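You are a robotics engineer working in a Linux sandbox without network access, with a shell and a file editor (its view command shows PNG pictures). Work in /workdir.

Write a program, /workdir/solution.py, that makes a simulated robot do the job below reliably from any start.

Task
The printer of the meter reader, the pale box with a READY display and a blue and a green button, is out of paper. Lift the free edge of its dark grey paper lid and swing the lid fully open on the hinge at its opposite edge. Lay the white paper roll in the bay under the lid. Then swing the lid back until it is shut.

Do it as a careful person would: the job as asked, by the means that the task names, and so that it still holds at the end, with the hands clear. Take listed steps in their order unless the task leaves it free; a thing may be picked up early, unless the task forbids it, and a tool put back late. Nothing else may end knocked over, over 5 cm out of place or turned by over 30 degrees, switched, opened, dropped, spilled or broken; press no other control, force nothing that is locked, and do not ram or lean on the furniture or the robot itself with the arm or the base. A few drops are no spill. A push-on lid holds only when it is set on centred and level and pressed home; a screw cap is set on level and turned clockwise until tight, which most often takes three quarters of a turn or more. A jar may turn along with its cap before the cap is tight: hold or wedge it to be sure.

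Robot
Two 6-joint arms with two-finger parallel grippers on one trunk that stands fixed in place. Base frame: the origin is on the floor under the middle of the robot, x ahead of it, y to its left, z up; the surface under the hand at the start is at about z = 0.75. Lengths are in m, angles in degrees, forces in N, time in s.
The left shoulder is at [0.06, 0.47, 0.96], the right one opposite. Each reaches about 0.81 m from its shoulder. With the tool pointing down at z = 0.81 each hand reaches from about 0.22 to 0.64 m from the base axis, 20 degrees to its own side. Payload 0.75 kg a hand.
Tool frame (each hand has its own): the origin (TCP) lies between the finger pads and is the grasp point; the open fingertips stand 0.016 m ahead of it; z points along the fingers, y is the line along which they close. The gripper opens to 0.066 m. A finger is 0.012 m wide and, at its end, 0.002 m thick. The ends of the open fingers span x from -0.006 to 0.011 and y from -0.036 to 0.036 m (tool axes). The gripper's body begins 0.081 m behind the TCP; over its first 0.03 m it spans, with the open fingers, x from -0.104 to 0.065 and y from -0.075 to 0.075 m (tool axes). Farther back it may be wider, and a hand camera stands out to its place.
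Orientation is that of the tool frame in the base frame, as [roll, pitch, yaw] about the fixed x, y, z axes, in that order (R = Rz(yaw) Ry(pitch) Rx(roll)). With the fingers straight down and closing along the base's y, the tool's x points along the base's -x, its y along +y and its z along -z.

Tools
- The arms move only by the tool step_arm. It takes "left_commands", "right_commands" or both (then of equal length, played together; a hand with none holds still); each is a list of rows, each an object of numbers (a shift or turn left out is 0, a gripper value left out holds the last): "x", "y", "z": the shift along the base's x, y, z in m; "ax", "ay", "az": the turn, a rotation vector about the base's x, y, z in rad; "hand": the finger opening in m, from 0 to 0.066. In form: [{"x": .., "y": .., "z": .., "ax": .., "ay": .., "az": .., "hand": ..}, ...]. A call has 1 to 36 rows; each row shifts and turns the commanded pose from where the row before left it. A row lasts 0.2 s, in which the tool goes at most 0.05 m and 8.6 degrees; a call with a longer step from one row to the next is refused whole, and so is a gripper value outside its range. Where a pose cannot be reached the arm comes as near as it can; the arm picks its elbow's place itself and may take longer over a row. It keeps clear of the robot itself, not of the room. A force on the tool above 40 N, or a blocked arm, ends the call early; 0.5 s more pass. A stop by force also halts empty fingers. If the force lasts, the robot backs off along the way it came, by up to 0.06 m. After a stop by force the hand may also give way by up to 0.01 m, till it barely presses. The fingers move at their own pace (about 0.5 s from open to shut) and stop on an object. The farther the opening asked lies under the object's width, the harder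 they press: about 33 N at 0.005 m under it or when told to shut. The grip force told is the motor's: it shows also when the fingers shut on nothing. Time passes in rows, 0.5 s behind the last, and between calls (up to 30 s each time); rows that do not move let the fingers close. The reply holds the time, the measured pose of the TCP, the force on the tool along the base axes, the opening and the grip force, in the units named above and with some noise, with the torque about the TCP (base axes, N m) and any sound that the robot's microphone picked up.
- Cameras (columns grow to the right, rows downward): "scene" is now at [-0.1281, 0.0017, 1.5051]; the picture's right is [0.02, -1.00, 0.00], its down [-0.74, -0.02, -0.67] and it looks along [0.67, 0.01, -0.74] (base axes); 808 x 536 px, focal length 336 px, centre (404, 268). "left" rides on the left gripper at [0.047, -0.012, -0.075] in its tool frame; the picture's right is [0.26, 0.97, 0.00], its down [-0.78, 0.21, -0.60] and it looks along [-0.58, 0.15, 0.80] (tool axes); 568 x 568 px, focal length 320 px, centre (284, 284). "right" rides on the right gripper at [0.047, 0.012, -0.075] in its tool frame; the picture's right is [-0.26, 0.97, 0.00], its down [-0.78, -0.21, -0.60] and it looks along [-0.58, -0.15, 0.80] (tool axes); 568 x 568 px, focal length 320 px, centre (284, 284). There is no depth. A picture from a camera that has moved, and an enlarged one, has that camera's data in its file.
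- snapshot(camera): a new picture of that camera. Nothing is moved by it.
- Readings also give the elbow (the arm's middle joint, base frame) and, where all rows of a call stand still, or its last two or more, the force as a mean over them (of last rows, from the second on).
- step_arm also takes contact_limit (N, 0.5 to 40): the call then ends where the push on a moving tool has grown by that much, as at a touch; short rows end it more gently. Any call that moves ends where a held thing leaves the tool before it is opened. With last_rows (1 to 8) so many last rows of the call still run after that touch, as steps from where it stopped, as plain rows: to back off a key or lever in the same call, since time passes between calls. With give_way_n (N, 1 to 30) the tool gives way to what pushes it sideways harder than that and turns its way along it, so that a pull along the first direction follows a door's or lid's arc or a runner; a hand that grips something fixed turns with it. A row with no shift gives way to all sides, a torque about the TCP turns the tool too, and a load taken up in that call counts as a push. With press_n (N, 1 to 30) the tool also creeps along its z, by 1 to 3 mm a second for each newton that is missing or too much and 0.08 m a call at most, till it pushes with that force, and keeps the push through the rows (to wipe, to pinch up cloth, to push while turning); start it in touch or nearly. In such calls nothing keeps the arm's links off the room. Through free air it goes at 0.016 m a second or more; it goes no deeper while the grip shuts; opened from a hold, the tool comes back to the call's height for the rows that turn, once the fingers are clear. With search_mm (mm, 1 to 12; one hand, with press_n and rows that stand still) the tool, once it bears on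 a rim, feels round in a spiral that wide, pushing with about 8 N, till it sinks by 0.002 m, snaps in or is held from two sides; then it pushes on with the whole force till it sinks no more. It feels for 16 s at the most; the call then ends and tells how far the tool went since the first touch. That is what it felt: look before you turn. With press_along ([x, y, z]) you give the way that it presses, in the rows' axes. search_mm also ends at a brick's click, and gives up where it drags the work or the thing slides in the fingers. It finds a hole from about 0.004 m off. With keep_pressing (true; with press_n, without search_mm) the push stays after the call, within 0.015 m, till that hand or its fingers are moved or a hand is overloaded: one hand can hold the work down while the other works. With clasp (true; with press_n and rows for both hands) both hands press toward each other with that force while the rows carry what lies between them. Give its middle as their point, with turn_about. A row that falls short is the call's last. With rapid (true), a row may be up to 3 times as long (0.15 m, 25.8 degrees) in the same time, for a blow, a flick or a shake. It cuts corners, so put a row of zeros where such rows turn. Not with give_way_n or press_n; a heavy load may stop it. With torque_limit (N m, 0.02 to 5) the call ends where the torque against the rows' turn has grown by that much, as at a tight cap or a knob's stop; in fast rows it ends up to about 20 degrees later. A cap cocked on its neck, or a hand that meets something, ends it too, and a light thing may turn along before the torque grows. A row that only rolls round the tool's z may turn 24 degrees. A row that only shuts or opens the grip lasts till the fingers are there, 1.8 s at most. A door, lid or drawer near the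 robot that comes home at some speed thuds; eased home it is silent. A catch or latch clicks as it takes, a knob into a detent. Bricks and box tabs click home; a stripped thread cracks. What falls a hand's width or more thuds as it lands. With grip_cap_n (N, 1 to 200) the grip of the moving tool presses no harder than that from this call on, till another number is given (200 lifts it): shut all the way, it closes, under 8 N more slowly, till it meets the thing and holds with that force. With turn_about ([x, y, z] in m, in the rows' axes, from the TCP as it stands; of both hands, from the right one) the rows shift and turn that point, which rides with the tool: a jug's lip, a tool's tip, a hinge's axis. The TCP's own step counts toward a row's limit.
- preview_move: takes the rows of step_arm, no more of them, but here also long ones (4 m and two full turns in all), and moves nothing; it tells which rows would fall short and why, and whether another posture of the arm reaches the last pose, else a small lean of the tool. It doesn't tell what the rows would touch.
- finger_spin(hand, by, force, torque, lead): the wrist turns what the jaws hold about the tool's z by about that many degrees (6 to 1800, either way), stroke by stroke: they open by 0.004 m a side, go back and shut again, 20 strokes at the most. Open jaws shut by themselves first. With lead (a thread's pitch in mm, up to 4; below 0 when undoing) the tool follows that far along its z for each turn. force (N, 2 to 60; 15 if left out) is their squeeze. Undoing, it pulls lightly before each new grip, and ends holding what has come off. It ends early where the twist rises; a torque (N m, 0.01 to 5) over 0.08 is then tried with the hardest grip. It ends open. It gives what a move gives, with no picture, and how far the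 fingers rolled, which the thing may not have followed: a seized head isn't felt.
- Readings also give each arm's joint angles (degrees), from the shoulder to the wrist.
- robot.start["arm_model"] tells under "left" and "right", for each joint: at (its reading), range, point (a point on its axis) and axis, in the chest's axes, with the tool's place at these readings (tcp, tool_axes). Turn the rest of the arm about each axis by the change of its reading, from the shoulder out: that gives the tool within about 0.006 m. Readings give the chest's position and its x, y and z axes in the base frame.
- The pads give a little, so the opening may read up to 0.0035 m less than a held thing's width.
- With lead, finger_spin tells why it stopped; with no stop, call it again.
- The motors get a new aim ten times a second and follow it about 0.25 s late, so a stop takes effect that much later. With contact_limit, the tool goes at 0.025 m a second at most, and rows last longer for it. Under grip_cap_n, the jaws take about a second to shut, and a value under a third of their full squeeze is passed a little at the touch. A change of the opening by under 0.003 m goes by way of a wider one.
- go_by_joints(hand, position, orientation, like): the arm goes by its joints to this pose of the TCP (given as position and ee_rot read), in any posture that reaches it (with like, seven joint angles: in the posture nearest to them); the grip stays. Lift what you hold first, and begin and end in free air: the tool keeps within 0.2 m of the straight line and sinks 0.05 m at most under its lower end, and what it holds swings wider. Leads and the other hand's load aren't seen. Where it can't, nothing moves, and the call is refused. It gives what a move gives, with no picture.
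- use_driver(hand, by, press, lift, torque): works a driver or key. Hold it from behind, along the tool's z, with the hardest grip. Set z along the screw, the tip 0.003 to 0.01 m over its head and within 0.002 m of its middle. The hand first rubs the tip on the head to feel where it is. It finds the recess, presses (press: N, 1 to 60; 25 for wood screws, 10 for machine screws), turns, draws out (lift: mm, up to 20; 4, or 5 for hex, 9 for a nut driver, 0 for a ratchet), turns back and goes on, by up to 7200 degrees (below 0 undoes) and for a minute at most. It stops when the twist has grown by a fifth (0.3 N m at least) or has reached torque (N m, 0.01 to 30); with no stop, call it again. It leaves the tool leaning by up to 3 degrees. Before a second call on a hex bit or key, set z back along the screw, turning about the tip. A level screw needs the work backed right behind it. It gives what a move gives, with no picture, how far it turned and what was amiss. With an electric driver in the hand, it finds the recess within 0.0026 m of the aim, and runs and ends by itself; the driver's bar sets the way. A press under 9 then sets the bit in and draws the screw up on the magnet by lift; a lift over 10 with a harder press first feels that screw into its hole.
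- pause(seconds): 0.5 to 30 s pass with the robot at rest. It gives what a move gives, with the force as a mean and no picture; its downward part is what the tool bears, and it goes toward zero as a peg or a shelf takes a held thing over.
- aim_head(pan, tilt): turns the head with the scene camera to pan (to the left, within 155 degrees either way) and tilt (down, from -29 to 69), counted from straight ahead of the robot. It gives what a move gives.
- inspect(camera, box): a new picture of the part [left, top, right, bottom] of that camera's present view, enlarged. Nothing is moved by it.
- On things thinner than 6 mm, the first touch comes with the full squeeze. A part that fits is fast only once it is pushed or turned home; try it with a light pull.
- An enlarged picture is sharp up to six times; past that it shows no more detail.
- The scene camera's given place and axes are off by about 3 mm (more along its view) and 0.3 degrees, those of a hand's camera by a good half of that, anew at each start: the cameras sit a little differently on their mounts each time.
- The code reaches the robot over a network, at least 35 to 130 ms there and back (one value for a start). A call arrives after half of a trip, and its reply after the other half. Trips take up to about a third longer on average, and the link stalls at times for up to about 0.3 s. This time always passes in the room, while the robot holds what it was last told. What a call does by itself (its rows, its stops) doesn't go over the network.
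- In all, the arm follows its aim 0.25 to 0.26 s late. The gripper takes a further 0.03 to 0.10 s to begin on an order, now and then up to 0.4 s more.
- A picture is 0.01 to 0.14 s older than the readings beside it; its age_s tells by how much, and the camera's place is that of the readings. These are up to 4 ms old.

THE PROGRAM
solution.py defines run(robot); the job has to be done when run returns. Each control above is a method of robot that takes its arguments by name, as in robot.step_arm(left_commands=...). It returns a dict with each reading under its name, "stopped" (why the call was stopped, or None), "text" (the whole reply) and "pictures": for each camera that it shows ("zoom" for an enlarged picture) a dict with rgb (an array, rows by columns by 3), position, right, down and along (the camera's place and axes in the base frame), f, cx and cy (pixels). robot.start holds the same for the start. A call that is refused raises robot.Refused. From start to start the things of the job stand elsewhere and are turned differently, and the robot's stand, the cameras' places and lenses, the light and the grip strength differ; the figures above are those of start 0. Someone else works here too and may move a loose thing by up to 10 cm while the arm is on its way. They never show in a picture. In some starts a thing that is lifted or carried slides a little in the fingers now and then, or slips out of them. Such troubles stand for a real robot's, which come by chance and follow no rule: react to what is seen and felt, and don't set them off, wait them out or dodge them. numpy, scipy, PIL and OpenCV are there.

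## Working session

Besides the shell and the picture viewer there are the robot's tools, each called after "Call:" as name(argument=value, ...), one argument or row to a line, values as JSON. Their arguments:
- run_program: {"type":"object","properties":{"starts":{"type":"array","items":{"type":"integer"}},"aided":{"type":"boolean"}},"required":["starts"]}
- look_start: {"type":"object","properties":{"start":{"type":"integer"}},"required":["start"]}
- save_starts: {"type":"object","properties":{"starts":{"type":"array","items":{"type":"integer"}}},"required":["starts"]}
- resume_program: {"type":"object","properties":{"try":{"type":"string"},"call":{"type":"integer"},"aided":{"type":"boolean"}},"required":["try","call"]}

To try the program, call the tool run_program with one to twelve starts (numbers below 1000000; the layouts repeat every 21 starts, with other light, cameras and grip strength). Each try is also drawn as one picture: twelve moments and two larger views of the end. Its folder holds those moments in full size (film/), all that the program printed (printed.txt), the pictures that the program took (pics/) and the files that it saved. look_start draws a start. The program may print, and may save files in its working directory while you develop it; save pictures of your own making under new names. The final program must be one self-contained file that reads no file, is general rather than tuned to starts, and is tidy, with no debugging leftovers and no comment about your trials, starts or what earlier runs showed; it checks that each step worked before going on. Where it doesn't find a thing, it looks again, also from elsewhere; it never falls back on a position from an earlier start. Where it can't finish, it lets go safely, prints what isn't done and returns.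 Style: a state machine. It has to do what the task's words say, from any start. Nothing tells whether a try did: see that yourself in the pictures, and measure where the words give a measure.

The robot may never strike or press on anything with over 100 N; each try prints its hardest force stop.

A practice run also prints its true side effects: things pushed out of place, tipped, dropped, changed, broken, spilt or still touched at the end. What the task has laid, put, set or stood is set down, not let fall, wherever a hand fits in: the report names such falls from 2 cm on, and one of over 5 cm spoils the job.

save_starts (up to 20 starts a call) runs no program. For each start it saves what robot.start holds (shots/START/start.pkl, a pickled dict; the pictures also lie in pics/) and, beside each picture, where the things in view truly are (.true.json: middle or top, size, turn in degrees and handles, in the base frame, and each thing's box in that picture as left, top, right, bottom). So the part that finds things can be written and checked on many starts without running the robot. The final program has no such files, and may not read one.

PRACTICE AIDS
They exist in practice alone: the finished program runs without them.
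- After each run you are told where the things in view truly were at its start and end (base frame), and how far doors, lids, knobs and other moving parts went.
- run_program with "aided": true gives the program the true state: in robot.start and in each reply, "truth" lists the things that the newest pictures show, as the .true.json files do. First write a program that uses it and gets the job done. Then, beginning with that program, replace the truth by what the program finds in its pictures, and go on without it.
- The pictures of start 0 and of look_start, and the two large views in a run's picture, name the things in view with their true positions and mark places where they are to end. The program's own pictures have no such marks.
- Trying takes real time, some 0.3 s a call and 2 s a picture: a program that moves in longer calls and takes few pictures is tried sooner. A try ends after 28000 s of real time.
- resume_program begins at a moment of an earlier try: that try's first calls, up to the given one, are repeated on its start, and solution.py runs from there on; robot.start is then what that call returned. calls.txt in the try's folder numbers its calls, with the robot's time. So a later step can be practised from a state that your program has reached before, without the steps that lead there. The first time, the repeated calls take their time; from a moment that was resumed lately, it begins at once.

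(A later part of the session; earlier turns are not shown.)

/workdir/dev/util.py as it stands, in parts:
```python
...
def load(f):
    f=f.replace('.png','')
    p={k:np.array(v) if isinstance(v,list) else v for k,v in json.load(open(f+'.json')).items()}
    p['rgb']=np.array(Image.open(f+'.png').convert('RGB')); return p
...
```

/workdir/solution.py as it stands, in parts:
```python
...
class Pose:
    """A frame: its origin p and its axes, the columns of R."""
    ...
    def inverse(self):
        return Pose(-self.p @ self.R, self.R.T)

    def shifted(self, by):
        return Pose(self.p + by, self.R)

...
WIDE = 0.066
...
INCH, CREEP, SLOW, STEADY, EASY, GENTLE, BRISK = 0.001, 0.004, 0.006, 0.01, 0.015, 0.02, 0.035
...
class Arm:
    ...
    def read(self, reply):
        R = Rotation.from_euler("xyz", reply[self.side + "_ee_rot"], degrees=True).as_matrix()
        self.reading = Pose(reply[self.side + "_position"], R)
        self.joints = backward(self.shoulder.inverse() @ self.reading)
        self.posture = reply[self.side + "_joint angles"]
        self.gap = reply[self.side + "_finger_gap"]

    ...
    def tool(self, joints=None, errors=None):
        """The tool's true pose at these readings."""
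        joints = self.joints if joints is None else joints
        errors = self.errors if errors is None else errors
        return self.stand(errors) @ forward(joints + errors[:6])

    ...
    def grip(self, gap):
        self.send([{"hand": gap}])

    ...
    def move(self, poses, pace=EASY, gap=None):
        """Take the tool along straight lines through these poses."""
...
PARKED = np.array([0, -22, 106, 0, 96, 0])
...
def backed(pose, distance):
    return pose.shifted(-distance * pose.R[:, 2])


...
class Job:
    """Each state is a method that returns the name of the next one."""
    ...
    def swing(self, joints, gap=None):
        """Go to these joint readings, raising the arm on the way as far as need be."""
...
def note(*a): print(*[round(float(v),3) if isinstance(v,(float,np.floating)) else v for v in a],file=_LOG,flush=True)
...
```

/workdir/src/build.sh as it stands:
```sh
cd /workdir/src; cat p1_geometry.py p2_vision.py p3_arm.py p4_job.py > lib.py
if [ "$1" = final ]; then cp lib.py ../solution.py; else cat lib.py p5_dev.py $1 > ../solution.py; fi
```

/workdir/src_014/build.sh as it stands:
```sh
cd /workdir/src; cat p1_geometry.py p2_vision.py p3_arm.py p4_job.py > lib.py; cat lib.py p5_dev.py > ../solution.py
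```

```bash
cd /workdir/src; cat p4_job.py
```

```text
# --------------------------------------------------------------------- plans

PARKED = np.array([0, -22, 106, 0, 96, 0])
# The roll's centre in the tool's frame. Only when pinched by its end faces does it hang
# low enough below the fingertips for the bay; by its barrel it is moved on the table.
BY_ENDS, BY_BARREL = np.array([-0.0092, 0, 0.0205]), np.array([0.003, 0, 0.008])
RELEASE_GAP = ROLL_LENGTH + 0.004
FAR, HOVER = 0.09, 0.028  # how far back from a grasp the hand stops to look
# Hand camera views of the reader: heading, tilt and roll of the tool.
SURVEY = [(10, 40, 180), (-70, 40, 180), (-30, 25, -90), (20, 25, 0), (-30, 10, 0), (-30, 25, 90)]
ANY_ANGLE = range(0, LID_OPEN + 1, 15)


def by_tip(point, R):
    return Pose(point - R @ TIP, R)


def backed(pose, distance):
    return pose.shifted(-distance * pose.R[:, 2])


def on_lid(angle, radius, lift, side=0.0):
    return lid_frame(angle)([-radius, side, lift])


def opening_way(heading, tilt, beyond):
    """Under the tab, up on its arc, along the lid's underside to its stop, and back."""
    R = pointing(heading, tilt)
    tips = [(-0.085, 0, 0.039), (-0.053, 0, 0.039)]
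    tips += [on_lid(a, np.interp(a, [20, 60], [0.099, 0.080]), -0.004)
             for a in np.linspace(5, LID_OPEN + beyond, 14)]
    way = [by_tip(np.array(tip), R) for tip in tips]
    return way + [backed(way[-1], 0.06)]


def shutting_way(heading, tilt, last_heading, last_tilt, beyond):
    """In from the side behind the lid, down on its back, and away."""
    def at(angle, side):
        share = np.clip(angle / LID_OPEN, 0, 1)
        R = pointing(last_heading + share * (heading - last_heading),
                     last_tilt + share * (tilt - last_tilt))
        return by_tip(on_lid(angle, 0.075 + 0.010 * share, 0.005 + 0.020 * share, side), R)

    way = [at(LID_OPEN, 0.085).shifted([-0.03, 0, 0.015]), at(LID_OPEN, 0.07)]
    way += [at(a, 0.015 + 0.010 * max(a, 0) / LID_OPEN)
            for a in np.linspace(LID_OPEN, -beyond, 16)]
    return way + [way[-1].shifted([-0.02, 0.02, 0.06])]


def grasps(roll):
    """Poses of the tool that take the roll, whether by its ends, and their drawbacks."""
    if is_upright(roll):
        options = product(range(0, 360, 30), (-45, 45), [0])
    else:
        options = product(range(0, 360, 90), range(-40, 41, 10), (0, -6, 6, -12, 12))
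    for spin, tilt, lean in options:
        R = rot_z(bearing(roll.R[:, 1]) + spin) @ rot_x(lean) @ pointing(0, tilt, 180)
        by_ends = abs(R[:, 1] @ roll.R[:, 0]) > 0.7
        yield (Pose(roll.p - R @ (BY_ENDS if by_ends else BY_BARREL), R), by_ends,
               0.02 * abs(tilt - 10) + 0.4 * abs(lean))


def waiting_pose(held, heading, y):
    """The roll low before the reader, with the reader in view above the fingers."""
    R = pointing(heading, 58, 180)
    return Pose(np.array([-0.155, y, 0.05]) - R @ held.p, R)


def laying_way(held, tilt):
    """Before the housing, over it, into it and down as far as the fingers fit."""
    R = pointing(0, tilt, 180)
    rim, bottom = BAY[1][2], (held(roll_points()) @ R[2]).min()
    lowest, over = max(rim - R[2] @ KNUCKLE, 0.001 - bottom), rim + 0.016 - bottom
    x = 0.002 - R[0] @ held.p
    places = [(x - 0.085, over), (x, over), (x, lowest + 0.022), (x, lowest)]
    return [Pose([x, 0, z], R) for x, z in places]


def setting_way(held, y, heading):
    """Over the table before the reader, down till the roll lies on it, and back."""
    tilt = min(range(-60, 61, 2), key=lambda tilt: (
        abs(pointing(0, tilt, 180)[2] @ held.R[:, 0]) + 0.004 * abs(tilt)))
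    R = pointing(heading, tilt, 180)
    x, y, _ = [-0.28, y, 0] - R @ held.p
    down = Pose([x, y, BODY[0][2] - (held(roll_points()) @ R[2]).min()], R)
    return [down.shifted(0.03 * Z), down, backed(down, FAR)]


# ------------------------------------------------------------- state machine

class Job:
    """Each state is a method that returns the name of the next one."""

    TRIES = {"park": 3, "find_reader": 4, "calibrate": 3, "open_lid": 4, "find_roll": 8,
             "search_table": 2, "approach_roll": 16, "pick_roll": 10, "move_roll": 4,
             "lay_roll": 7, "check_bay": 7, "shut_lid": 4, "recover": 14, "finish": 3}

    def __init__(self, robot):
        self.robot = robot
        self.arms = {side: Arm(robot, side) for side in SHOULDERS}
        self.arm = self.arms["left"]
        self.scene = None   # the scene camera's present view
        self.reader = None  # the reader's pose
        self.doubt = None   # covariance of the arm's errors and the reader's pose
        self.roll = None    # the roll's pose where it lies
        self.grasp = None   # the tool's pose in the roll's frame for picking it up
        self.held = None    # the roll's pose in the tool's frame while it is held
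        self.lid = [0]      # the angles at which the lid may stand
        self.calibrated = self.opened = self.laid = self.shut = self.giving_up = False
        self.visits = Counter()

    def step(self, state):
        self.visits[state] += 1
        if self.visits[state] > self.TRIES[state]:
            return None if self.giving_up else self.give_up(state)
        try:
            return getattr(self, state)()
        except (Interrupted, self.robot.Refused) as reason:
            print(f"{state} was interrupted: {reason}")
            return "recover"

    def next_step(self):
        if self.held:
            pinched = abs(self.arm.gap - ROLL_LENGTH) < 0.004
            return "lay_roll" if pinched and self.calibrated and not self.giving_up else "move_roll"
        if self.shut or self.giving_up:
            return "finish"
        if not self.calibrated:
            return "park"
        if not self.opened:
            return "open_lid"
        if not self.laid:
            return "approach_roll" if self.roll else "find_roll"
        return "shut_lid"

    def give_up(self, state):
        print(f"Giving up: {state} didn't work.")
        self.giving_up = True
        self.visits.clear()
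        return self.next_step()

    def undone(self):
        steps = {"opening the lid": self.opened, "laying the roll in the bay": self.laid,
                 "shutting the lid": self.shut}
        return [step for step, done in steps.items() if not done]

    # Looking with the scene camera

    def turn_head(self, pan, tilt):
        self.robot.aim_head(pan=float(pan), tilt=float(tilt))
        self.scene = View(self.robot.snapshot(camera="scene")["pictures"]["scene"])

    def zoom(self, point, radius):
        """An enlarged view that takes in the radius about the point."""
        def box():
            depth = self.scene.pose.inverse()(point)[2]
            half = radius * self.scene.f / depth * self.scene.size / self.scene.size[1]
            return self.scene.project(point) + np.array([-half, half])

        if not self.scene.shows(box()).all():
            ray = point - self.scene.pose.p
            self.turn_head(bearing(ray), min(65, -bearing([np.hypot(*ray[:2]), ray[2]])))
        edges = np.clip(box(), 0, self.scene.size).ravel()
        reply = self.robot.inspect(camera="scene", box=[int(v) for v in edges])
        return View(reply["pictures"]["zoom"])

    # Looking with the hand camera

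    def sight_reader(self, shift):
        """Take in a look at the reader, which may have shifted by about that much.

        Returns True if the look agrees with what was known, False if it shows that
        the reader has moved, and None if it shows nothing that can be trusted.
        """
        view, joints = self.arm.look()
        if self.held:
            view.hide((self.arm.tool(joints) @ self.held)(roll_points()), 10)
        fit = fit_near_reader(view, self.reader)
        if fit is None:
            return None
        noise = fit.covariance + np.diag([0.0005] * 3 + [0.002] * 3) ** 2
        whiten = np.linalg.inv(np.linalg.cholesky(noise))
        before = np.r_[self.arm.errors, self.reader.p, bearing(self.reader.R[:, 0])]
        for agrees, shift in ((True, shift), (False, 0.1)):
            drift = np.r_[np.zeros(11), shift, shift, 0.0002, 250 * shift]
            root = np.linalg.cholesky(self.doubt + np.diag(drift) ** 2)

            def misfit(u):
                x = before + root @ u
                reader = Pose(x[11:14], rot_z(x[14]))
                gap = self.arm.camera(joints, x[:11]).inverse() @ reader @ fit.pose.inverse()
                return np.r_[u, whiten @ np.r_[gap(PIVOT) - PIVOT, turn_vector(gap.R)]]

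            best = least_squares(misfit, np.zeros(len(before)))
            if best.cost < 12:
                x = before + root @ best.x
                self.doubt = root @ np.linalg.inv(best.jac.T @ best.jac) @ root.T
                self.arm.errors, self.reader = x[:11], Pose(x[11:14], rot_z(x[14]))
                return agrees
        return None

    def go_to_view(self, angles):
        """Turn the hand camera to the reader from that side; False if there is no room."""
        R = pointing(*angles)
        camera = Pose(R=R) @ self.arm.mount
        pose = self.reader @ Pose([-0.03, 0.10, 0] - 0.22 * camera.R[:, 2] - camera.p, R)
        if self.arm.room([pose]) < 0 or self.clearance(pose, WIDE) < 0.01:
            return False
        self.swing(self.arm.solve(pose), gap=WIDE)
        return True

    def survey(self, looks, shift):
        """Look at the reader from several sides until that many looks agree."""
        agreed = 0
        for angles in SURVEY:
            if self.go_to_view(angles):
                agrees = self.sight_reader(0.0002 if agreed else shift)
                if agrees is not None:
                    agreed = agreed + 1 if agrees else 1
                    looks = looks if agrees else max(looks, 2)
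                if agreed >= looks:
                    return True
        return False

    def sight_lid(self):
        return lid_angle(self.arm.look()[0], self.reader)

    def resting_places(self, middle, reach):
        """Where a lying roll's centre can be about a point: on the reader or the table."""
        points = grid(np.r_[middle[:2], 0], reach, 0.005)
        local = self.reader.inverse()(points)[:, :2]
        on_reader = ((local > BODY[0][:2]) & (local < BODY[1][:2])).all(1)
        points[:, 2] = self.reader.p[2] + ROLL_RADIUS + np.where(on_reader, 0, BODY[0][2])
        return points[local[:, 0] < BODY[1][0]]

    def sight_roll(self):
        """Look for the roll about where it was; False if it isn't in view."""
        view, _ = self.arm.look()
        found = (search_roll(view, self.resting_places(self.roll.p, 0.15))
                 or fit_roll(view, [self.roll], [0.003, 0.003, 0.004, 0.01, 0.05]))
        self.roll = found and at_rest(found, like=self.roll)
        return found is not None

    def sight_between_fingers(self, guess):
        """The roll's pose in the tool's frame, near a guess; None if it doesn't show."""
        view, joints = self.arm.look()
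        tool = self.arm.tool(joints)
        slides = (0, 0, 0), (0, 0, 0.006), (-0.007, 0, 0.003), (0.007, 0, 0.003)
        found = fit_roll(view, [tool @ guess.shifted(slide) for slide in slides],
                         [0.002, 0.004, 0.004, 0.04, 0.04])
        return found and tool.inverse() @ found

    # Moving

    def clearance(self, pose, gap):
        """The least distance of the hand and what it holds from what is known to be there."""
        points = hand_points(gap)
        if self.held:
            points = np.vstack([points, self.held(roll_points())])
        points = pose(points)
        near = [box_distance(points, DECK)]
        if self.reader is None:
            return min(near + [points[:, 2].min() - TABLE_Z])
        local = self.reader.inverse()(points)
        near += [box_distance(local, box) for box in (BODY, KEYS, HOUSING)]
        near += [box_distance(lid_frame(angle).inverse()(local), box)
                 for angle in self.lid for box in (PLATE, TAB)]
        return min(near + [local[:, 2].min() - BODY[0][2]])

    def swing(self, joints, gap=None):
        """Go to these joint readings, raising the arm on the way as far as need be."""
        pace = GENTLE if self.held else BRISK
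        if not self.arm.anchored:
            self.arm.anchor(self.arm.joints)
        # A nearly straight arm reads its friction as force, so it bends one joint at a time.
        for _ in range(int(np.ceil((min(joints[2], 50) - self.arm.joints[2] - 2) / 6))):
            self.arm.follow([self.arm.joints - [0, 5, 0, 0, 0, 0]], pace)
            self.arm.follow([self.arm.joints + [0, 0, 6, 0, 0, 0]], pace)
        start, share = self.arm.joints, np.linspace(0, 1, 25)[:, None]
        width = max(self.arm.gap, gap or 0)

        def least(path):
            return min(self.clearance(self.arm.tool(q), width) for q in path)

        wanted = min(0.025, least([start, joints]) - 0.002)
        for lift in range(0, 31, 3):
            path = start + (joints - start) * np.clip((share - 0.1) / 0.8, 0, 1)
            path[:, 1] -= lift * np.minimum(1, 6 * np.minimum(share, 1 - share))[:, 0]
            if least(path) >= wanted:
                break
        self.arm.follow(path[[0, 2, 4, 12, 20, 22, 24]] if lift else [joints], pace, gap=gap)

    def easiest(self, ways, enough=6):
        """The first of these ways about the reader with enough room for joints and hand."""
        def room(way):
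            free = min(box_distance(pose(hand_points(WIDE)), DECK) for pose in way)
            return min(enough, self.arm.room(way), enough * free / 0.024)

        return max(([self.reader @ pose for pose in way] for way in ways), key=room)

    def best_grasp(self):
        """The tool's pose for taking the roll, by its ends wherever that is possible."""
        def merit(option):
            pose, by_ends, drawback = option
            room = self.arm.room([backed(pose, FAR), backed(pose, HOVER), pose])
            free = min(self.clearance(backed(pose, d), WIDE) for d in (0, HOVER))
            possible = room > 0 and free > 0.002
            return possible, possible and by_ends, min(room, 6) + min(1000 * free, 10) - drawback

        return max(grasps(self.roll), key=merit)[0]

    def carry(self, poses, pace=EASY):
        """Move with the roll, and make sure that it has come along and met nothing."""
        self.arm.move(poses, pace)
        if not self.holding() or self.arm.miss() > 0.008:
            raise Interrupted("the roll didn't get to its place")

    def holding(self):
        return self.arm.gap > ROLL_RADIUS

    # States

    def park(self):
        for arm in self.arms.values():
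            arm.anchor(PARKED)
        return "find_reader"

    def find_reader(self):
        for pan in (10, 45, -35, 80, -70):
            self.turn_head(pan, 41 + 7 * (self.visits["find_reader"] % 3))
            for _, guess in list(button_pairs(self.scene, TABLE_Z - BODY[0][2])):
                found = fit_standing_reader(self.zoom(guess([-0.01, 0.09, 0.045]), 0.165), guess)
                if found:
                    self.reader = Pose(found.p, rot_z(bearing(found.R[:, 0])))
                    return "calibrate"
        return "find_reader"

    def calibrate(self):
        self.doubt = np.diag([1, 0.7, 0.7, 3, 3, 5, 0.5, 0.5, 0.2, 0.2, 0.2,
                              0.015, 0.015, 0.005, 1.5]) ** 2
        self.calibrated = self.survey(4, 0.001)
        return self.next_step()

    def open_lid(self):
        if self.visits["open_lid"] > 1 and not self.survey(1, 0.005):
            return "calibrate"
        beyond = 1.5 + self.visits["open_lid"]
        way = self.easiest([opening_way(*angles, beyond) for angles in (
            (-10, 70), (-15, 70), (-8, 62), (0, 60), (15, 60), (25, 60))])
        self.swing(self.arm.solve(way[0].shifted(0.02 * Z)), gap=0.0)
        self.arm.move(way[:1])
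        self.lid = ANY_ANGLE
        self.arm.move(way[1:2], SLOW)
        self.arm.move(way[2:-3], STEADY)
        self.arm.press(way[-3:-1], SLOW)
        self.arm.move(way[-1:])
        self.arm.grip(WIDE)
        angle = self.sight_lid()
        self.opened = angle is not None and angle > LID_OPEN - 5
        if self.opened:
            self.lid = [LID_OPEN]
        return self.next_step()

    def find_roll(self):
        self.swing(PARKED, gap=WIDE)
        for x, y in product((0.33, 0.60), (0.05, 0.40, -0.30)):
            view = self.zoom(np.array([x, y, TABLE_Z]), 0.16)
            view.hide(corners(*DECK), 4)
            found = search_roll(view, self.resting_places([x, y], 0.22))
            if found:
                self.roll = at_rest(found)
                return "approach_roll"
        return "search_table"

    def search_table(self):
        for x, y in ((0.25, 0.15), (0.25, -0.03), (0.42, -0.03), (0.45, 0.15), (0.35, 0.33)):
            self.roll = Pose([x, y, TABLE_Z + 0.09], rot_z(90))
            self.swing(self.arm.solve(backed(self.best_grasp(), FAR)), gap=WIDE)
            if self.sight_roll():
                return "approach_roll"
        return "check_bay"

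    def approach_roll(self):
        planned, pose = self.roll, self.best_grasp()
        if self.arm.room([backed(pose, FAR), pose]) < -4:
            self.roll = None
            return "find_roll"
        self.grasp = planned.inverse() @ pose
        self.swing(self.arm.solve(backed(pose, FAR)), gap=WIDE)
        if self.sight_roll() and is_near(self.roll, planned, 0.03, 20):
            return "pick_roll"
        return self.next_step()

    def pick_roll(self):
        planned = self.roll
        for _ in range(3):
            self.arm.move([backed(self.roll @ self.grasp, HOVER)])
            if not self.sight_roll() or not is_near(self.roll, planned, 0.02, 15):
                return self.next_step()
            if is_near(self.arm.tool(), backed(self.roll @ self.grasp, HOVER), 0.004, 3):
                break
        self.arm.move([self.roll @ self.grasp], SLOW)
        if self.arm.miss() > 0.008:
            raise Interrupted("the fingers met something")
        self.held = self.arm.tool().inverse() @ self.roll
        self.arm.grip(0.0)
        self.carry([self.arm.tool().shifted(0.03 * Z)])
        self.held = self.sight_between_fingers(self.held) or self.held
        return self.next_step()

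    def move_roll(self):
        over, down, back = self.easiest([setting_way(self.held, *place) for place in product(
            (0.05, -0.05, -0.15), (0, -45, 45, -90, 90, -135, 135, 180))], enough=12)
        self.swing(self.arm.solve(over))
        self.held = self.sight_between_fingers(self.held) or self.held
        self.arm.press([down], SLOW)
        self.arm.grip(WIDE)
        self.roll, self.held = at_rest(self.arm.tool() @ self.held), None
        self.arm.move([back])
        return self.next_step()

    def lay_roll(self):
        def plan():
            return self.easiest([laying_way(self.held, tilt) for tilt in range(16, 57, 2)],
                                enough=9 + 2 * self.visits["lay_roll"])

        for place in ((0, 0.03), (30, -0.03), (15, 0.03), (45, -0.03)):
            pose = self.reader @ waiting_pose(self.held, *place)
            if self.arm.room([pose]) > 0 and self.clearance(pose, WIDE) > 0.02:
                self.swing(self.arm.solve(pose))
                if self.sight_reader(0.002):
                    break
        else:
            self.calibrated = False
            return "move_roll"
        before, over, _, _ = plan()
        self.swing(self.arm.solve(before))
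        self.carry([over])
        self.held = self.sight_between_fingers(self.held) or self.held
        _, over, entry, down = plan()
        self.carry([entry], SLOW)
        self.carry([down], CREEP)
        self.arm.grip(RELEASE_GAP)
        self.roll = self.held = None
        self.arm.move([over], STEADY)
        return "check_bay"

    def check_bay(self):
        pinched = Pose(BY_ENDS, rot_z(90))
        over = self.easiest([laying_way(pinched, tilt) for tilt in range(16, 57, 2)], 11)[1]
        if not is_near(self.arm.tool(), over, 0.02, 15):
            self.swing(self.arm.solve(over))
        for _ in range(2):
            found = search_roll(self.arm.look()[0], self.reader(grid(ROLL_RADIUS * Z, 0.02, 0.004)))
            self.laid = found is not None and in_bay(self.reader.inverse() @ found)
            if self.laid:
                break
            self.held = self.sight_between_fingers(pinched)
            if self.held:
                self.arm.grip(0.0)
                break
            self.arm.move([backed(over, 0.02).shifted(0.03 * Z)])
        return self.next_step()

    def shut_lid(self):
        if not self.survey(1, 0.003):
            return "calibrate"
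        beyond = 3 * self.visits["shut_lid"]
        way = self.easiest([shutting_way(*angles, beyond) for angles in (
            (-55, 72, -45, 45), (-52, 76, -45, 45), (-65, 55, -60, 35), (-75, 45, -75, 30),
            (-60, 35, -45, 25))])
        self.swing(self.arm.solve(way[0]), gap=0.0)
        self.lid = ANY_ANGLE
        self.arm.move(way[1:2], STEADY)
        self.arm.move(way[2:-3], STEADY)
        self.arm.press(way[-3:-1], INCH)
        self.arm.move(way[-1:])
        self.lid = [0, 15]
        for angles in SURVEY[1::-1]:
            if not self.shut and self.go_to_view(angles) and self.sight_reader(0.002) is not None:
                angle = self.sight_lid()
                self.shut = angle is not None and angle < 1.2
        if not self.shut:
            self.lid = ANY_ANGLE
        return self.next_step()

    def recover(self):
        """Draw back from whatever the hand has met, and see if the roll is still in it."""
        tool = self.arm.tool()
        away = backed(tool, 0.01).shifted(0.05 * Z) if self.held else backed(tool, 0.04)
        self.arm.move([away], STEADY, gap=0.0 if self.held else None)
        if self.held and not self.holding():
            self.roll = self.held = None
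            self.arm.grip(WIDE)
            if np.linalg.norm(tool.p - self.reader.p) < 0.14:
                return "check_bay"
        return self.next_step()

    def finish(self):
        self.swing(PARKED)
        return None


def run(robot):
    job = Job(robot)
    state = "park"
    while state:
        state = job.step(state)
    if job.undone():
        print("Not done: " + ", ".join(job.undone()) + ".")
    else:
        print("The roll lies in the bay and the lid is shut.")
```

```bash
cd /workdir/src; tail -n +1 x1.py x2.py x3.py dv.py; cat ../sum.sh ../lg.sh; ls ../runs | tail -20; sh ../lg.sh 017_start34 200 | head -150
```

```text
==> x1.py <==
def run(robot):
    r=_R(robot); arm=Arm(r,'left'); out=[]
    def go(q,pace):
        try: _fo(arm,[q],pace); st=''
        except Interrupted as e: st='!'
        return st
    def F(): return np.linalg.norm(r.last['left_wrist_force'])
    for a3 in (62,52,44,36,28):
        q=np.array([-32,47+(62-a3)*.35,a3,-17,48,-100.]); st=go(q,.02); st+=go(q,.02); line='a3 %d %s|'%(a3,st)
        for pace in (.004,.02):
            for d in ((1,-1),(-1,1),(1,1),(-1,-1)):
                q=q+np.r_[0,np.array(d)*3,0,0,0]; st=go(q,pace); line+=' %.0f%s'%(F(),st)
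            line+=' |'
        out.append(line)
    print('\n'.join(out))

==> x2.py <==
def run(robot):
    r=_R(robot); j=Job(r); j.visits['open_lid']=1
    j.park(); j.find_reader(); j.calibrate(); j.open_lid(); arm=j.arm
    arm.mount_shift=np.median([x for x in j.fingers if x is not None],0); j.survey(3,.004)
    h=grasp_of(Pose((0,0,0),rot_z(90)),0,0).inverse()@Pose((0,0,0),rot_z(90))
    out=[]
    for th,x,y in ((26,4,-6),(26,10,-6),(26,15,-6),(26,15,-18),(26,12,6),(16,10,-6),(16,14,-6)):
        R=rot_y(-th)@pointing(-90,28,180); P=lambda z:j.reader@Pose(np.array([x,y,z])*1e-3-R@h.p,R)
        if not out: j.swing(arm.solve(P(90)),gap=.042)
        arm.move([P(80)]); arm.move([P(62)],.005); arm.settle(.001)
        for z in range(57,10,-3):
            arm.move([P(z)],.003,touching=z<54); c=(j.reader.inverse()@arm.tool()@h).p*1e3; note('   z',z,c)
            if c[2]-z>4: break
        T=j.reader.inverse()@arm.tool(); q=[]
        for side in(-1,1):
            F=T(finger_points(.042,side,200)); F=F[F[:,2]<.052]; q.append((np.r_[F.min(0)[:2],F.max(0)[:2]]*1e3).round(1) if len(F) else None)
        out.append(1); print((th,x,y),'stop',c,'fingers xmin ymin xmax ymax',*q)
        arm.move([P(80)],.01,touching=True)
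        if th==26 and y==-18: keep('bay',arm.look()[0],None)
    j.lid=105; j.survey(1,.004)
    _pk.dump(_KEEP,open('keep.pkl','wb'))

==> x3.py <==
def run(robot):
    r=_R(robot); j=Job(r); j.visits['open_lid']=1
    j.park(); j.find_reader(); j.calibrate(); j.open_lid(); arm=j.arm
    arm.mount_shift=np.median([x for x in j.fingers if x is not None],0); j.survey(3,.004)
    last=None
    for th,ro,gap,x in ((48,180,57,12),(48,180,62,12),(48,180,50,12),(48,180,30,0),(42,180,57,12),(55,180,57,12),(48,0,57,12)):
        R=pointing(0,th,ro); P=lambda z:j.reader@by_tip(np.array([x,0,z])*1e-3,R)
        if ro!=last:
            j.swing(arm.solve(P(90)),gap=gap/1e3); last=ro
        try:
            arm.move([P(75)],gap=gap/1e3); j.sight_reader(.002); arm.move([P(62)],.005); arm.settle(.001)
            for z in range(56,10,-3):
                arm.move([P(z)],.003,touching=z<54); c=(j.reader.inverse()@arm.tool())(TIP)*1e3; note('   z',z,c)
                if c[2]-z>5: break
        except Interrupted as e: print('stop',str(e)[:40])
        T=j.reader.inverse()@arm.tool(); q=[]
        for side in(-1,1):
            F=T(finger_points(arm.gap,side,200)); F=F[F[:,2]<.052]; q.append((np.r_[F.min(0)[:2],F.max(0)[:2]]*1e3).round(1) if len(F) else None)
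        print((th,ro,gap,x),'tip',c,arm.gap,*q)
        keep('bay',arm.look()[0],None)
        for k in range(3):
            try: arm.move([P(80)],.01,touching=True); break
            except Interrupted as e: print('stop up')
    j.lid=105; j.survey(1,.004)
    _pk.dump(_KEEP,open('keep.pkl','wb'))

==> dv.py <==
exec(open('/workdir/src/lib.py').read())
import pickle,glob,sys
from PIL import Image
np.set_printoptions(precision=2,suppress=True,linewidth=170)
def PP(t): return Pose(*t) if t else None
def kept(run):
    out=[]
    for k in pickle.load(open(glob.glob(f'/workdir/runs/{run}')[0]+'/keep.pkl','rb')):
        v=View(k,PP(k['pose'])); v.hidden=k['hidden']; k['view']=v
        for n in('reader','seen','roll','held','tool'): k[n]=PP(k[n])
        out.append(k)
    return out
def dots(im,px,col=(255,0,0),r=1):
    for p in px:
        if np.abs(p).max()<5000: cv2.circle(im,tuple(int(x*16-8) for x in p),r*16,col,-1,cv2.LINE_AA,4)
def shade(v):
    im=v.rgb.copy(); c,_=cv2.findContours(v.hidden,cv2.RETR_LIST,cv2.CHAIN_APPROX_NONE); cv2.drawContours(im,c,-1,(0,160,255),1); return im
def mosaic(ims,cols,h,f='/workdir/pics/a.png'):
    ims=[cv2.resize(i,(int(i.shape[1]*h/i.shape[0]),h),interpolation=cv2.INTER_AREA) for i in ims]
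    rows=[np.hstack(ims[i:i+cols]) for i in range(0,len(ims),cols)]; w=max(r.shape[1] for r in rows)
    Image.fromarray(np.vstack([np.pad(r,((0,0),(0,w-r.shape[1]),(0,0))) for r in rows])).save(f)
def note(*a): pass
def show(K,cols=5,h=340):
    ims=[]
    for k in K:
        v=k['view']; im=shade(v)
        if k['fit']:
            p=PP(k['fit'][0])
            if k['name']=='reader': dots(im,v.pixels(p(reader_edges(p.inverse().p)[:,:3])))
            else: dots(im,v.project(p(roll_edges(p.inverse()(v.pose.p))[:,:3])))
        cv2.putText(im,'%s %s'%(k['name'],k.get('n','')),(5,24),0,.8,(255,255,0),2); ims.append(im)
    mosaic(ims,cols,h)
#!/bin/sh
# one line per start
for d in /workdir/runs/$1_start*; do echo "== ${d##*_start}: $(grep -h -e '^tab' -e '^in bay' -e '^between' -e heard -e 'stopped' -e '^carried' -e '^sight [NF]' $d/log.txt | sed 's/.*heard: /heard /; s/.*stopped/stopped/; s/between (array(/b/; s/), array.*//; s/^carried/c/; s/\(in bay [A-Za-z]* \[[^]]*\]\).*/\1/; s/\(\.[0-9]\)[0-9]*/\1/g' | cut -c1-90 | tr -s ' ' | tr '\n' ';')"; done
#!/bin/sh
grep -v -e '^   #[0-9]* . [0-9]* t [0-9.]* F \[[^]]*\] gap [0-9.]* *$' -e '^      miss' -e '^   lift' /workdir/runs/$1/log.txt | cut -c1-${2:-170}
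014_start19
014_start2
014_start8
015_start10
015_start13
015_start3
015_start4
015_start5
015_start6
015_start7
015_start9
016_start3
017_start11
017_start12
017_start14
017_start15
017_start16
017_start18
017_start20
017_start34
   TRUE paper lid [0.392, 0.484, 0.836] -0.0 
   TRUE printer paper roll [0.219, 0.18, 0.771] 130.0 0
   TRUE meter reader [0.288, 0.542, 0.791] -45.0 0
STATE park
   #1 go_by_joints 1.8
   #2 go_by_joints 3.6
STATE find_reader
STATE calibrate
   readerfit (216, 0.97)
sight True [399.13 495.2  776.36] 44.923
   readerfit (197, 0.94)
sight True [397.85 496.31 774.97] 44.932
   readerfit (248, 0.95)
sight True [399.47 496.95 775.85] 45.373
   readerfit (148, 0.99)
sight True [399.45 496.81 775.88] 45.413
STATE open_lid
   TRUE paper lid [0.428, 0.52, 0.886] 91.7 
   TRUE paper lid [0.436, 0.528, 0.884] 105.0 
tab 106.2
STATE find_roll
   cand [(0.63, [0.225, 0.18, 0.767], np.False_), (0.42, [0.475, 0.265, 0.767], np.False_)]
found (array([217.16, 178.69, 768.82]), array([-0.65,  0.76,  0.  ]))
STATE approach_roll
   cand [(0.86, [0.227, 0.189, 0.767], np.False_), (0.41, [0.222, 0.244, 0.774], np.True_)]
found (array([225.02, 188.02, 766.33]), array([-0.65,  0.76,  0.  ]))
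STATE pick_roll
   cand [(0.85, [0.225, 0.188, 0.767], np.False_), (0.47, [0.2, 0.093, 0.767], np.False_)]
found (array([225.56, 187.68, 766.18]), array([-0.65,  0.76, -0.  ]))
   TRUE printer paper roll [0.219, 0.18, 0.799] 130.0 0
carried [-341.7   -91.61   18.33]
between (array([-9.32,  0.74, 19.6 ]), array([ 0.01, -1.  ,  0.  ])) 0.057
STATE lay_roll
   TRUE printer paper roll [0.238, 0.283, 0.771] 147.0 31
   #33 l 22 t 66.9 F [6.7, -10.9, -6.1] gap 0.0 stopped in row 18 (left hand): the held thing left the tool; the commanded pose is now the measured one 
STATE recover
STATE find_roll
   #36 go_by_joints 70.9
   cand [(0.36, [0.475, 0.265, 0.767], np.False_), (0.36, [0.245, 0.27, 0.767], np.False_)]
found None
   cand [(0.8, [0.24, 0.285, 0.767], np.False_), (0.52, [0.335, 0.515, 0.797], np.False_)]
found (array([234.74, 281.09, 771.16]), array([-0.84,  0.54,  0.01]))
STATE approach_roll
   cand [(0.88, [0.245, 0.291, 0.767], np.False_), (0.46, [0.28, 0.326, 0.774], np.True_)]
found (array([243.84, 291.86, 764.86]), array([-0.84,  0.53,  0.  ]))
STATE pick_roll
   cand [(0.84, [0.244, 0.292, 0.767], np.False_), (0.42, [0.279, 0.342, 0.774], np.True_)]
found (array([245.  , 291.74, 764.65]), array([-0.85,  0.53,  0.  ]))
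   TRUE printer paper roll [0.239, 0.283, 0.801] 147.0 31
carried [-254.2   -32.71   18.25]
between (array([-10.89,   0.7 ,  18.77]), array([ 0.01, -1.  , -0.  ])) 0.057
STATE lay_roll
   TRUE printer paper roll [0.303, 0.356, 0.832] 165.0 89
   readerfit (140, 0.98)
sight True [399.77 497.2  775.44] 45.527
   TRUE printer paper roll [0.336, 0.426, 0.872] 134.0 47
   TRUE printer paper roll [0.395, 0.486, 0.872] 134.0 47
carried [ 0.42 -0.84 88.45]
between (array([-10.78,   0.67,  18.81]), array([ 0.01, -1.  , -0.  ])) 0.057
   TRUE printer paper roll [0.395, 0.489, 0.83] 135.0 47
carried [ 2.56  1.15 46.86]
   TRUE printer paper roll [0.396, 0.487, 0.811] 134.0 47
carried [ 1.65 -0.56 27.38]
   TRUE printer paper roll [0.396, 0.487, 0.802] 135.0 49
STATE check_bay
   cand [(0.84, [0.4, 0.497, 0.796], np.False_), (0.28, [0.389, 0.48, 0.796], np.False_)]
found (array([400.4 , 497.39, 794.49]), array([-0.72,  0.7 ,  0.  ]))
in bay True [ 0.58 -0.32 19.05] [-0.01  1.    0.  ]
STATE shut_lid
   readerfit (216, 1.0)
sight True [400.34 498.87 774.22] 45.683
   TRUE paper lid [0.393, 0.485, 0.846] 11.7 
   TRUE paper lid [0.392, 0.484, 0.837] 1.2 
   readerfit (217, 0.95)
sight True [400.12 497.7  773.95] 45.632
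tab 0.0
STATE finish
```

```bash
cd /workdir/src; python3 - <<'E'
import pickle
m={}
for s in range(21):
    st=pickle.load(open(f'/workdir/shots/{s}/start.pkl','rb'))
    m[s]=[round(v,3) for v in st['left_position']]+[round(v,3) for v in st['right_position']]
open('ids.py','w').write('_IDS=%r\n'%m)
print(m[0],m[1])
E
cat ids.py > x4.py; cat >> x4.py <<'E'
_SC={2:'dropover',3:'dropbefore',4:'dropmid',5:'barrel',6:'giveup',7:'search',8:'openretry',9:'shutretry'}
_S=['']; _done=set()
def _once(k):
    if k in _done: return False
    _done.add(k); return True
_carry=Job.carry
def _c(s,poses,pace=EASY):
    loc=(s.reader.inverse()@poses[-1]@s.held).p
    if abs(loc[0])<.02 and loc[2]>.07 and abs(loc[1])<.02 and _S[0].startswith('drop') and _once('d'):
        share={'dropover':1,'dropbefore':0.0,'dropmid':.5}[_S[0]]
        if share: s.arm.move([Pose(s.arm.tool().p+share*(poses[-1].p-s.arm.tool().p),poses[-1].R)])
        s.arm.grip(WIDE); s.arm.grip(0.0); note('DROPPED')
    return _carry(s,poses,pace)
Job.carry=_c
_gr=grasps
def grasps(roll):
    bar=_S[0]=='barrel' and _J[0].visits['move_roll']==0
    return [g for g in _gr(roll) if not(bar and g[1])]
_fr=Job.find_roll
Job.find_roll=lambda s:(s.swing(PARKED,gap=WIDE),'search_table')[1] if _S[0]=='search' else _fr(s)
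_ow=opening_way
def opening_way(*a):
    w=_ow(*a)
    return w[:7]+[w[6]]*9+[backed(w[6],.06)] if _S[0]=='openretry' and _J[0].visits['open_lid']==1 else w
_sw=shutting_way
def shutting_way(*a):
    w=_sw(*a)
    return w[:11]+[w[10]]*7+[w[10].shifted([0,.02,.06])] if _S[0]=='shutretry' and _J[0].visits['shut_lid']==1 else w
_run2=run
def run(robot):
    v=np.r_[robot.start['left_position'],robot.start['right_position']]
    k=min(_IDS,key=lambda k:np.abs(v-_IDS[k]).sum()); _S[0]=_SC.get(k,''); print('scenario',k,_S[0])
    if _S[0]=='giveup': Job.TRIES['lay_roll']=0
    _run2(robot)
E
sh build.sh x4.py; python3 -c "import ast;ast.parse(open('/workdir/solution.py').read())"
```

```text
[0.299, 0.191, 1.096, 0.333, -0.12, 1.04] [0.262, 0.125, 1.095, 0.276, -0.089, 1.097]
```

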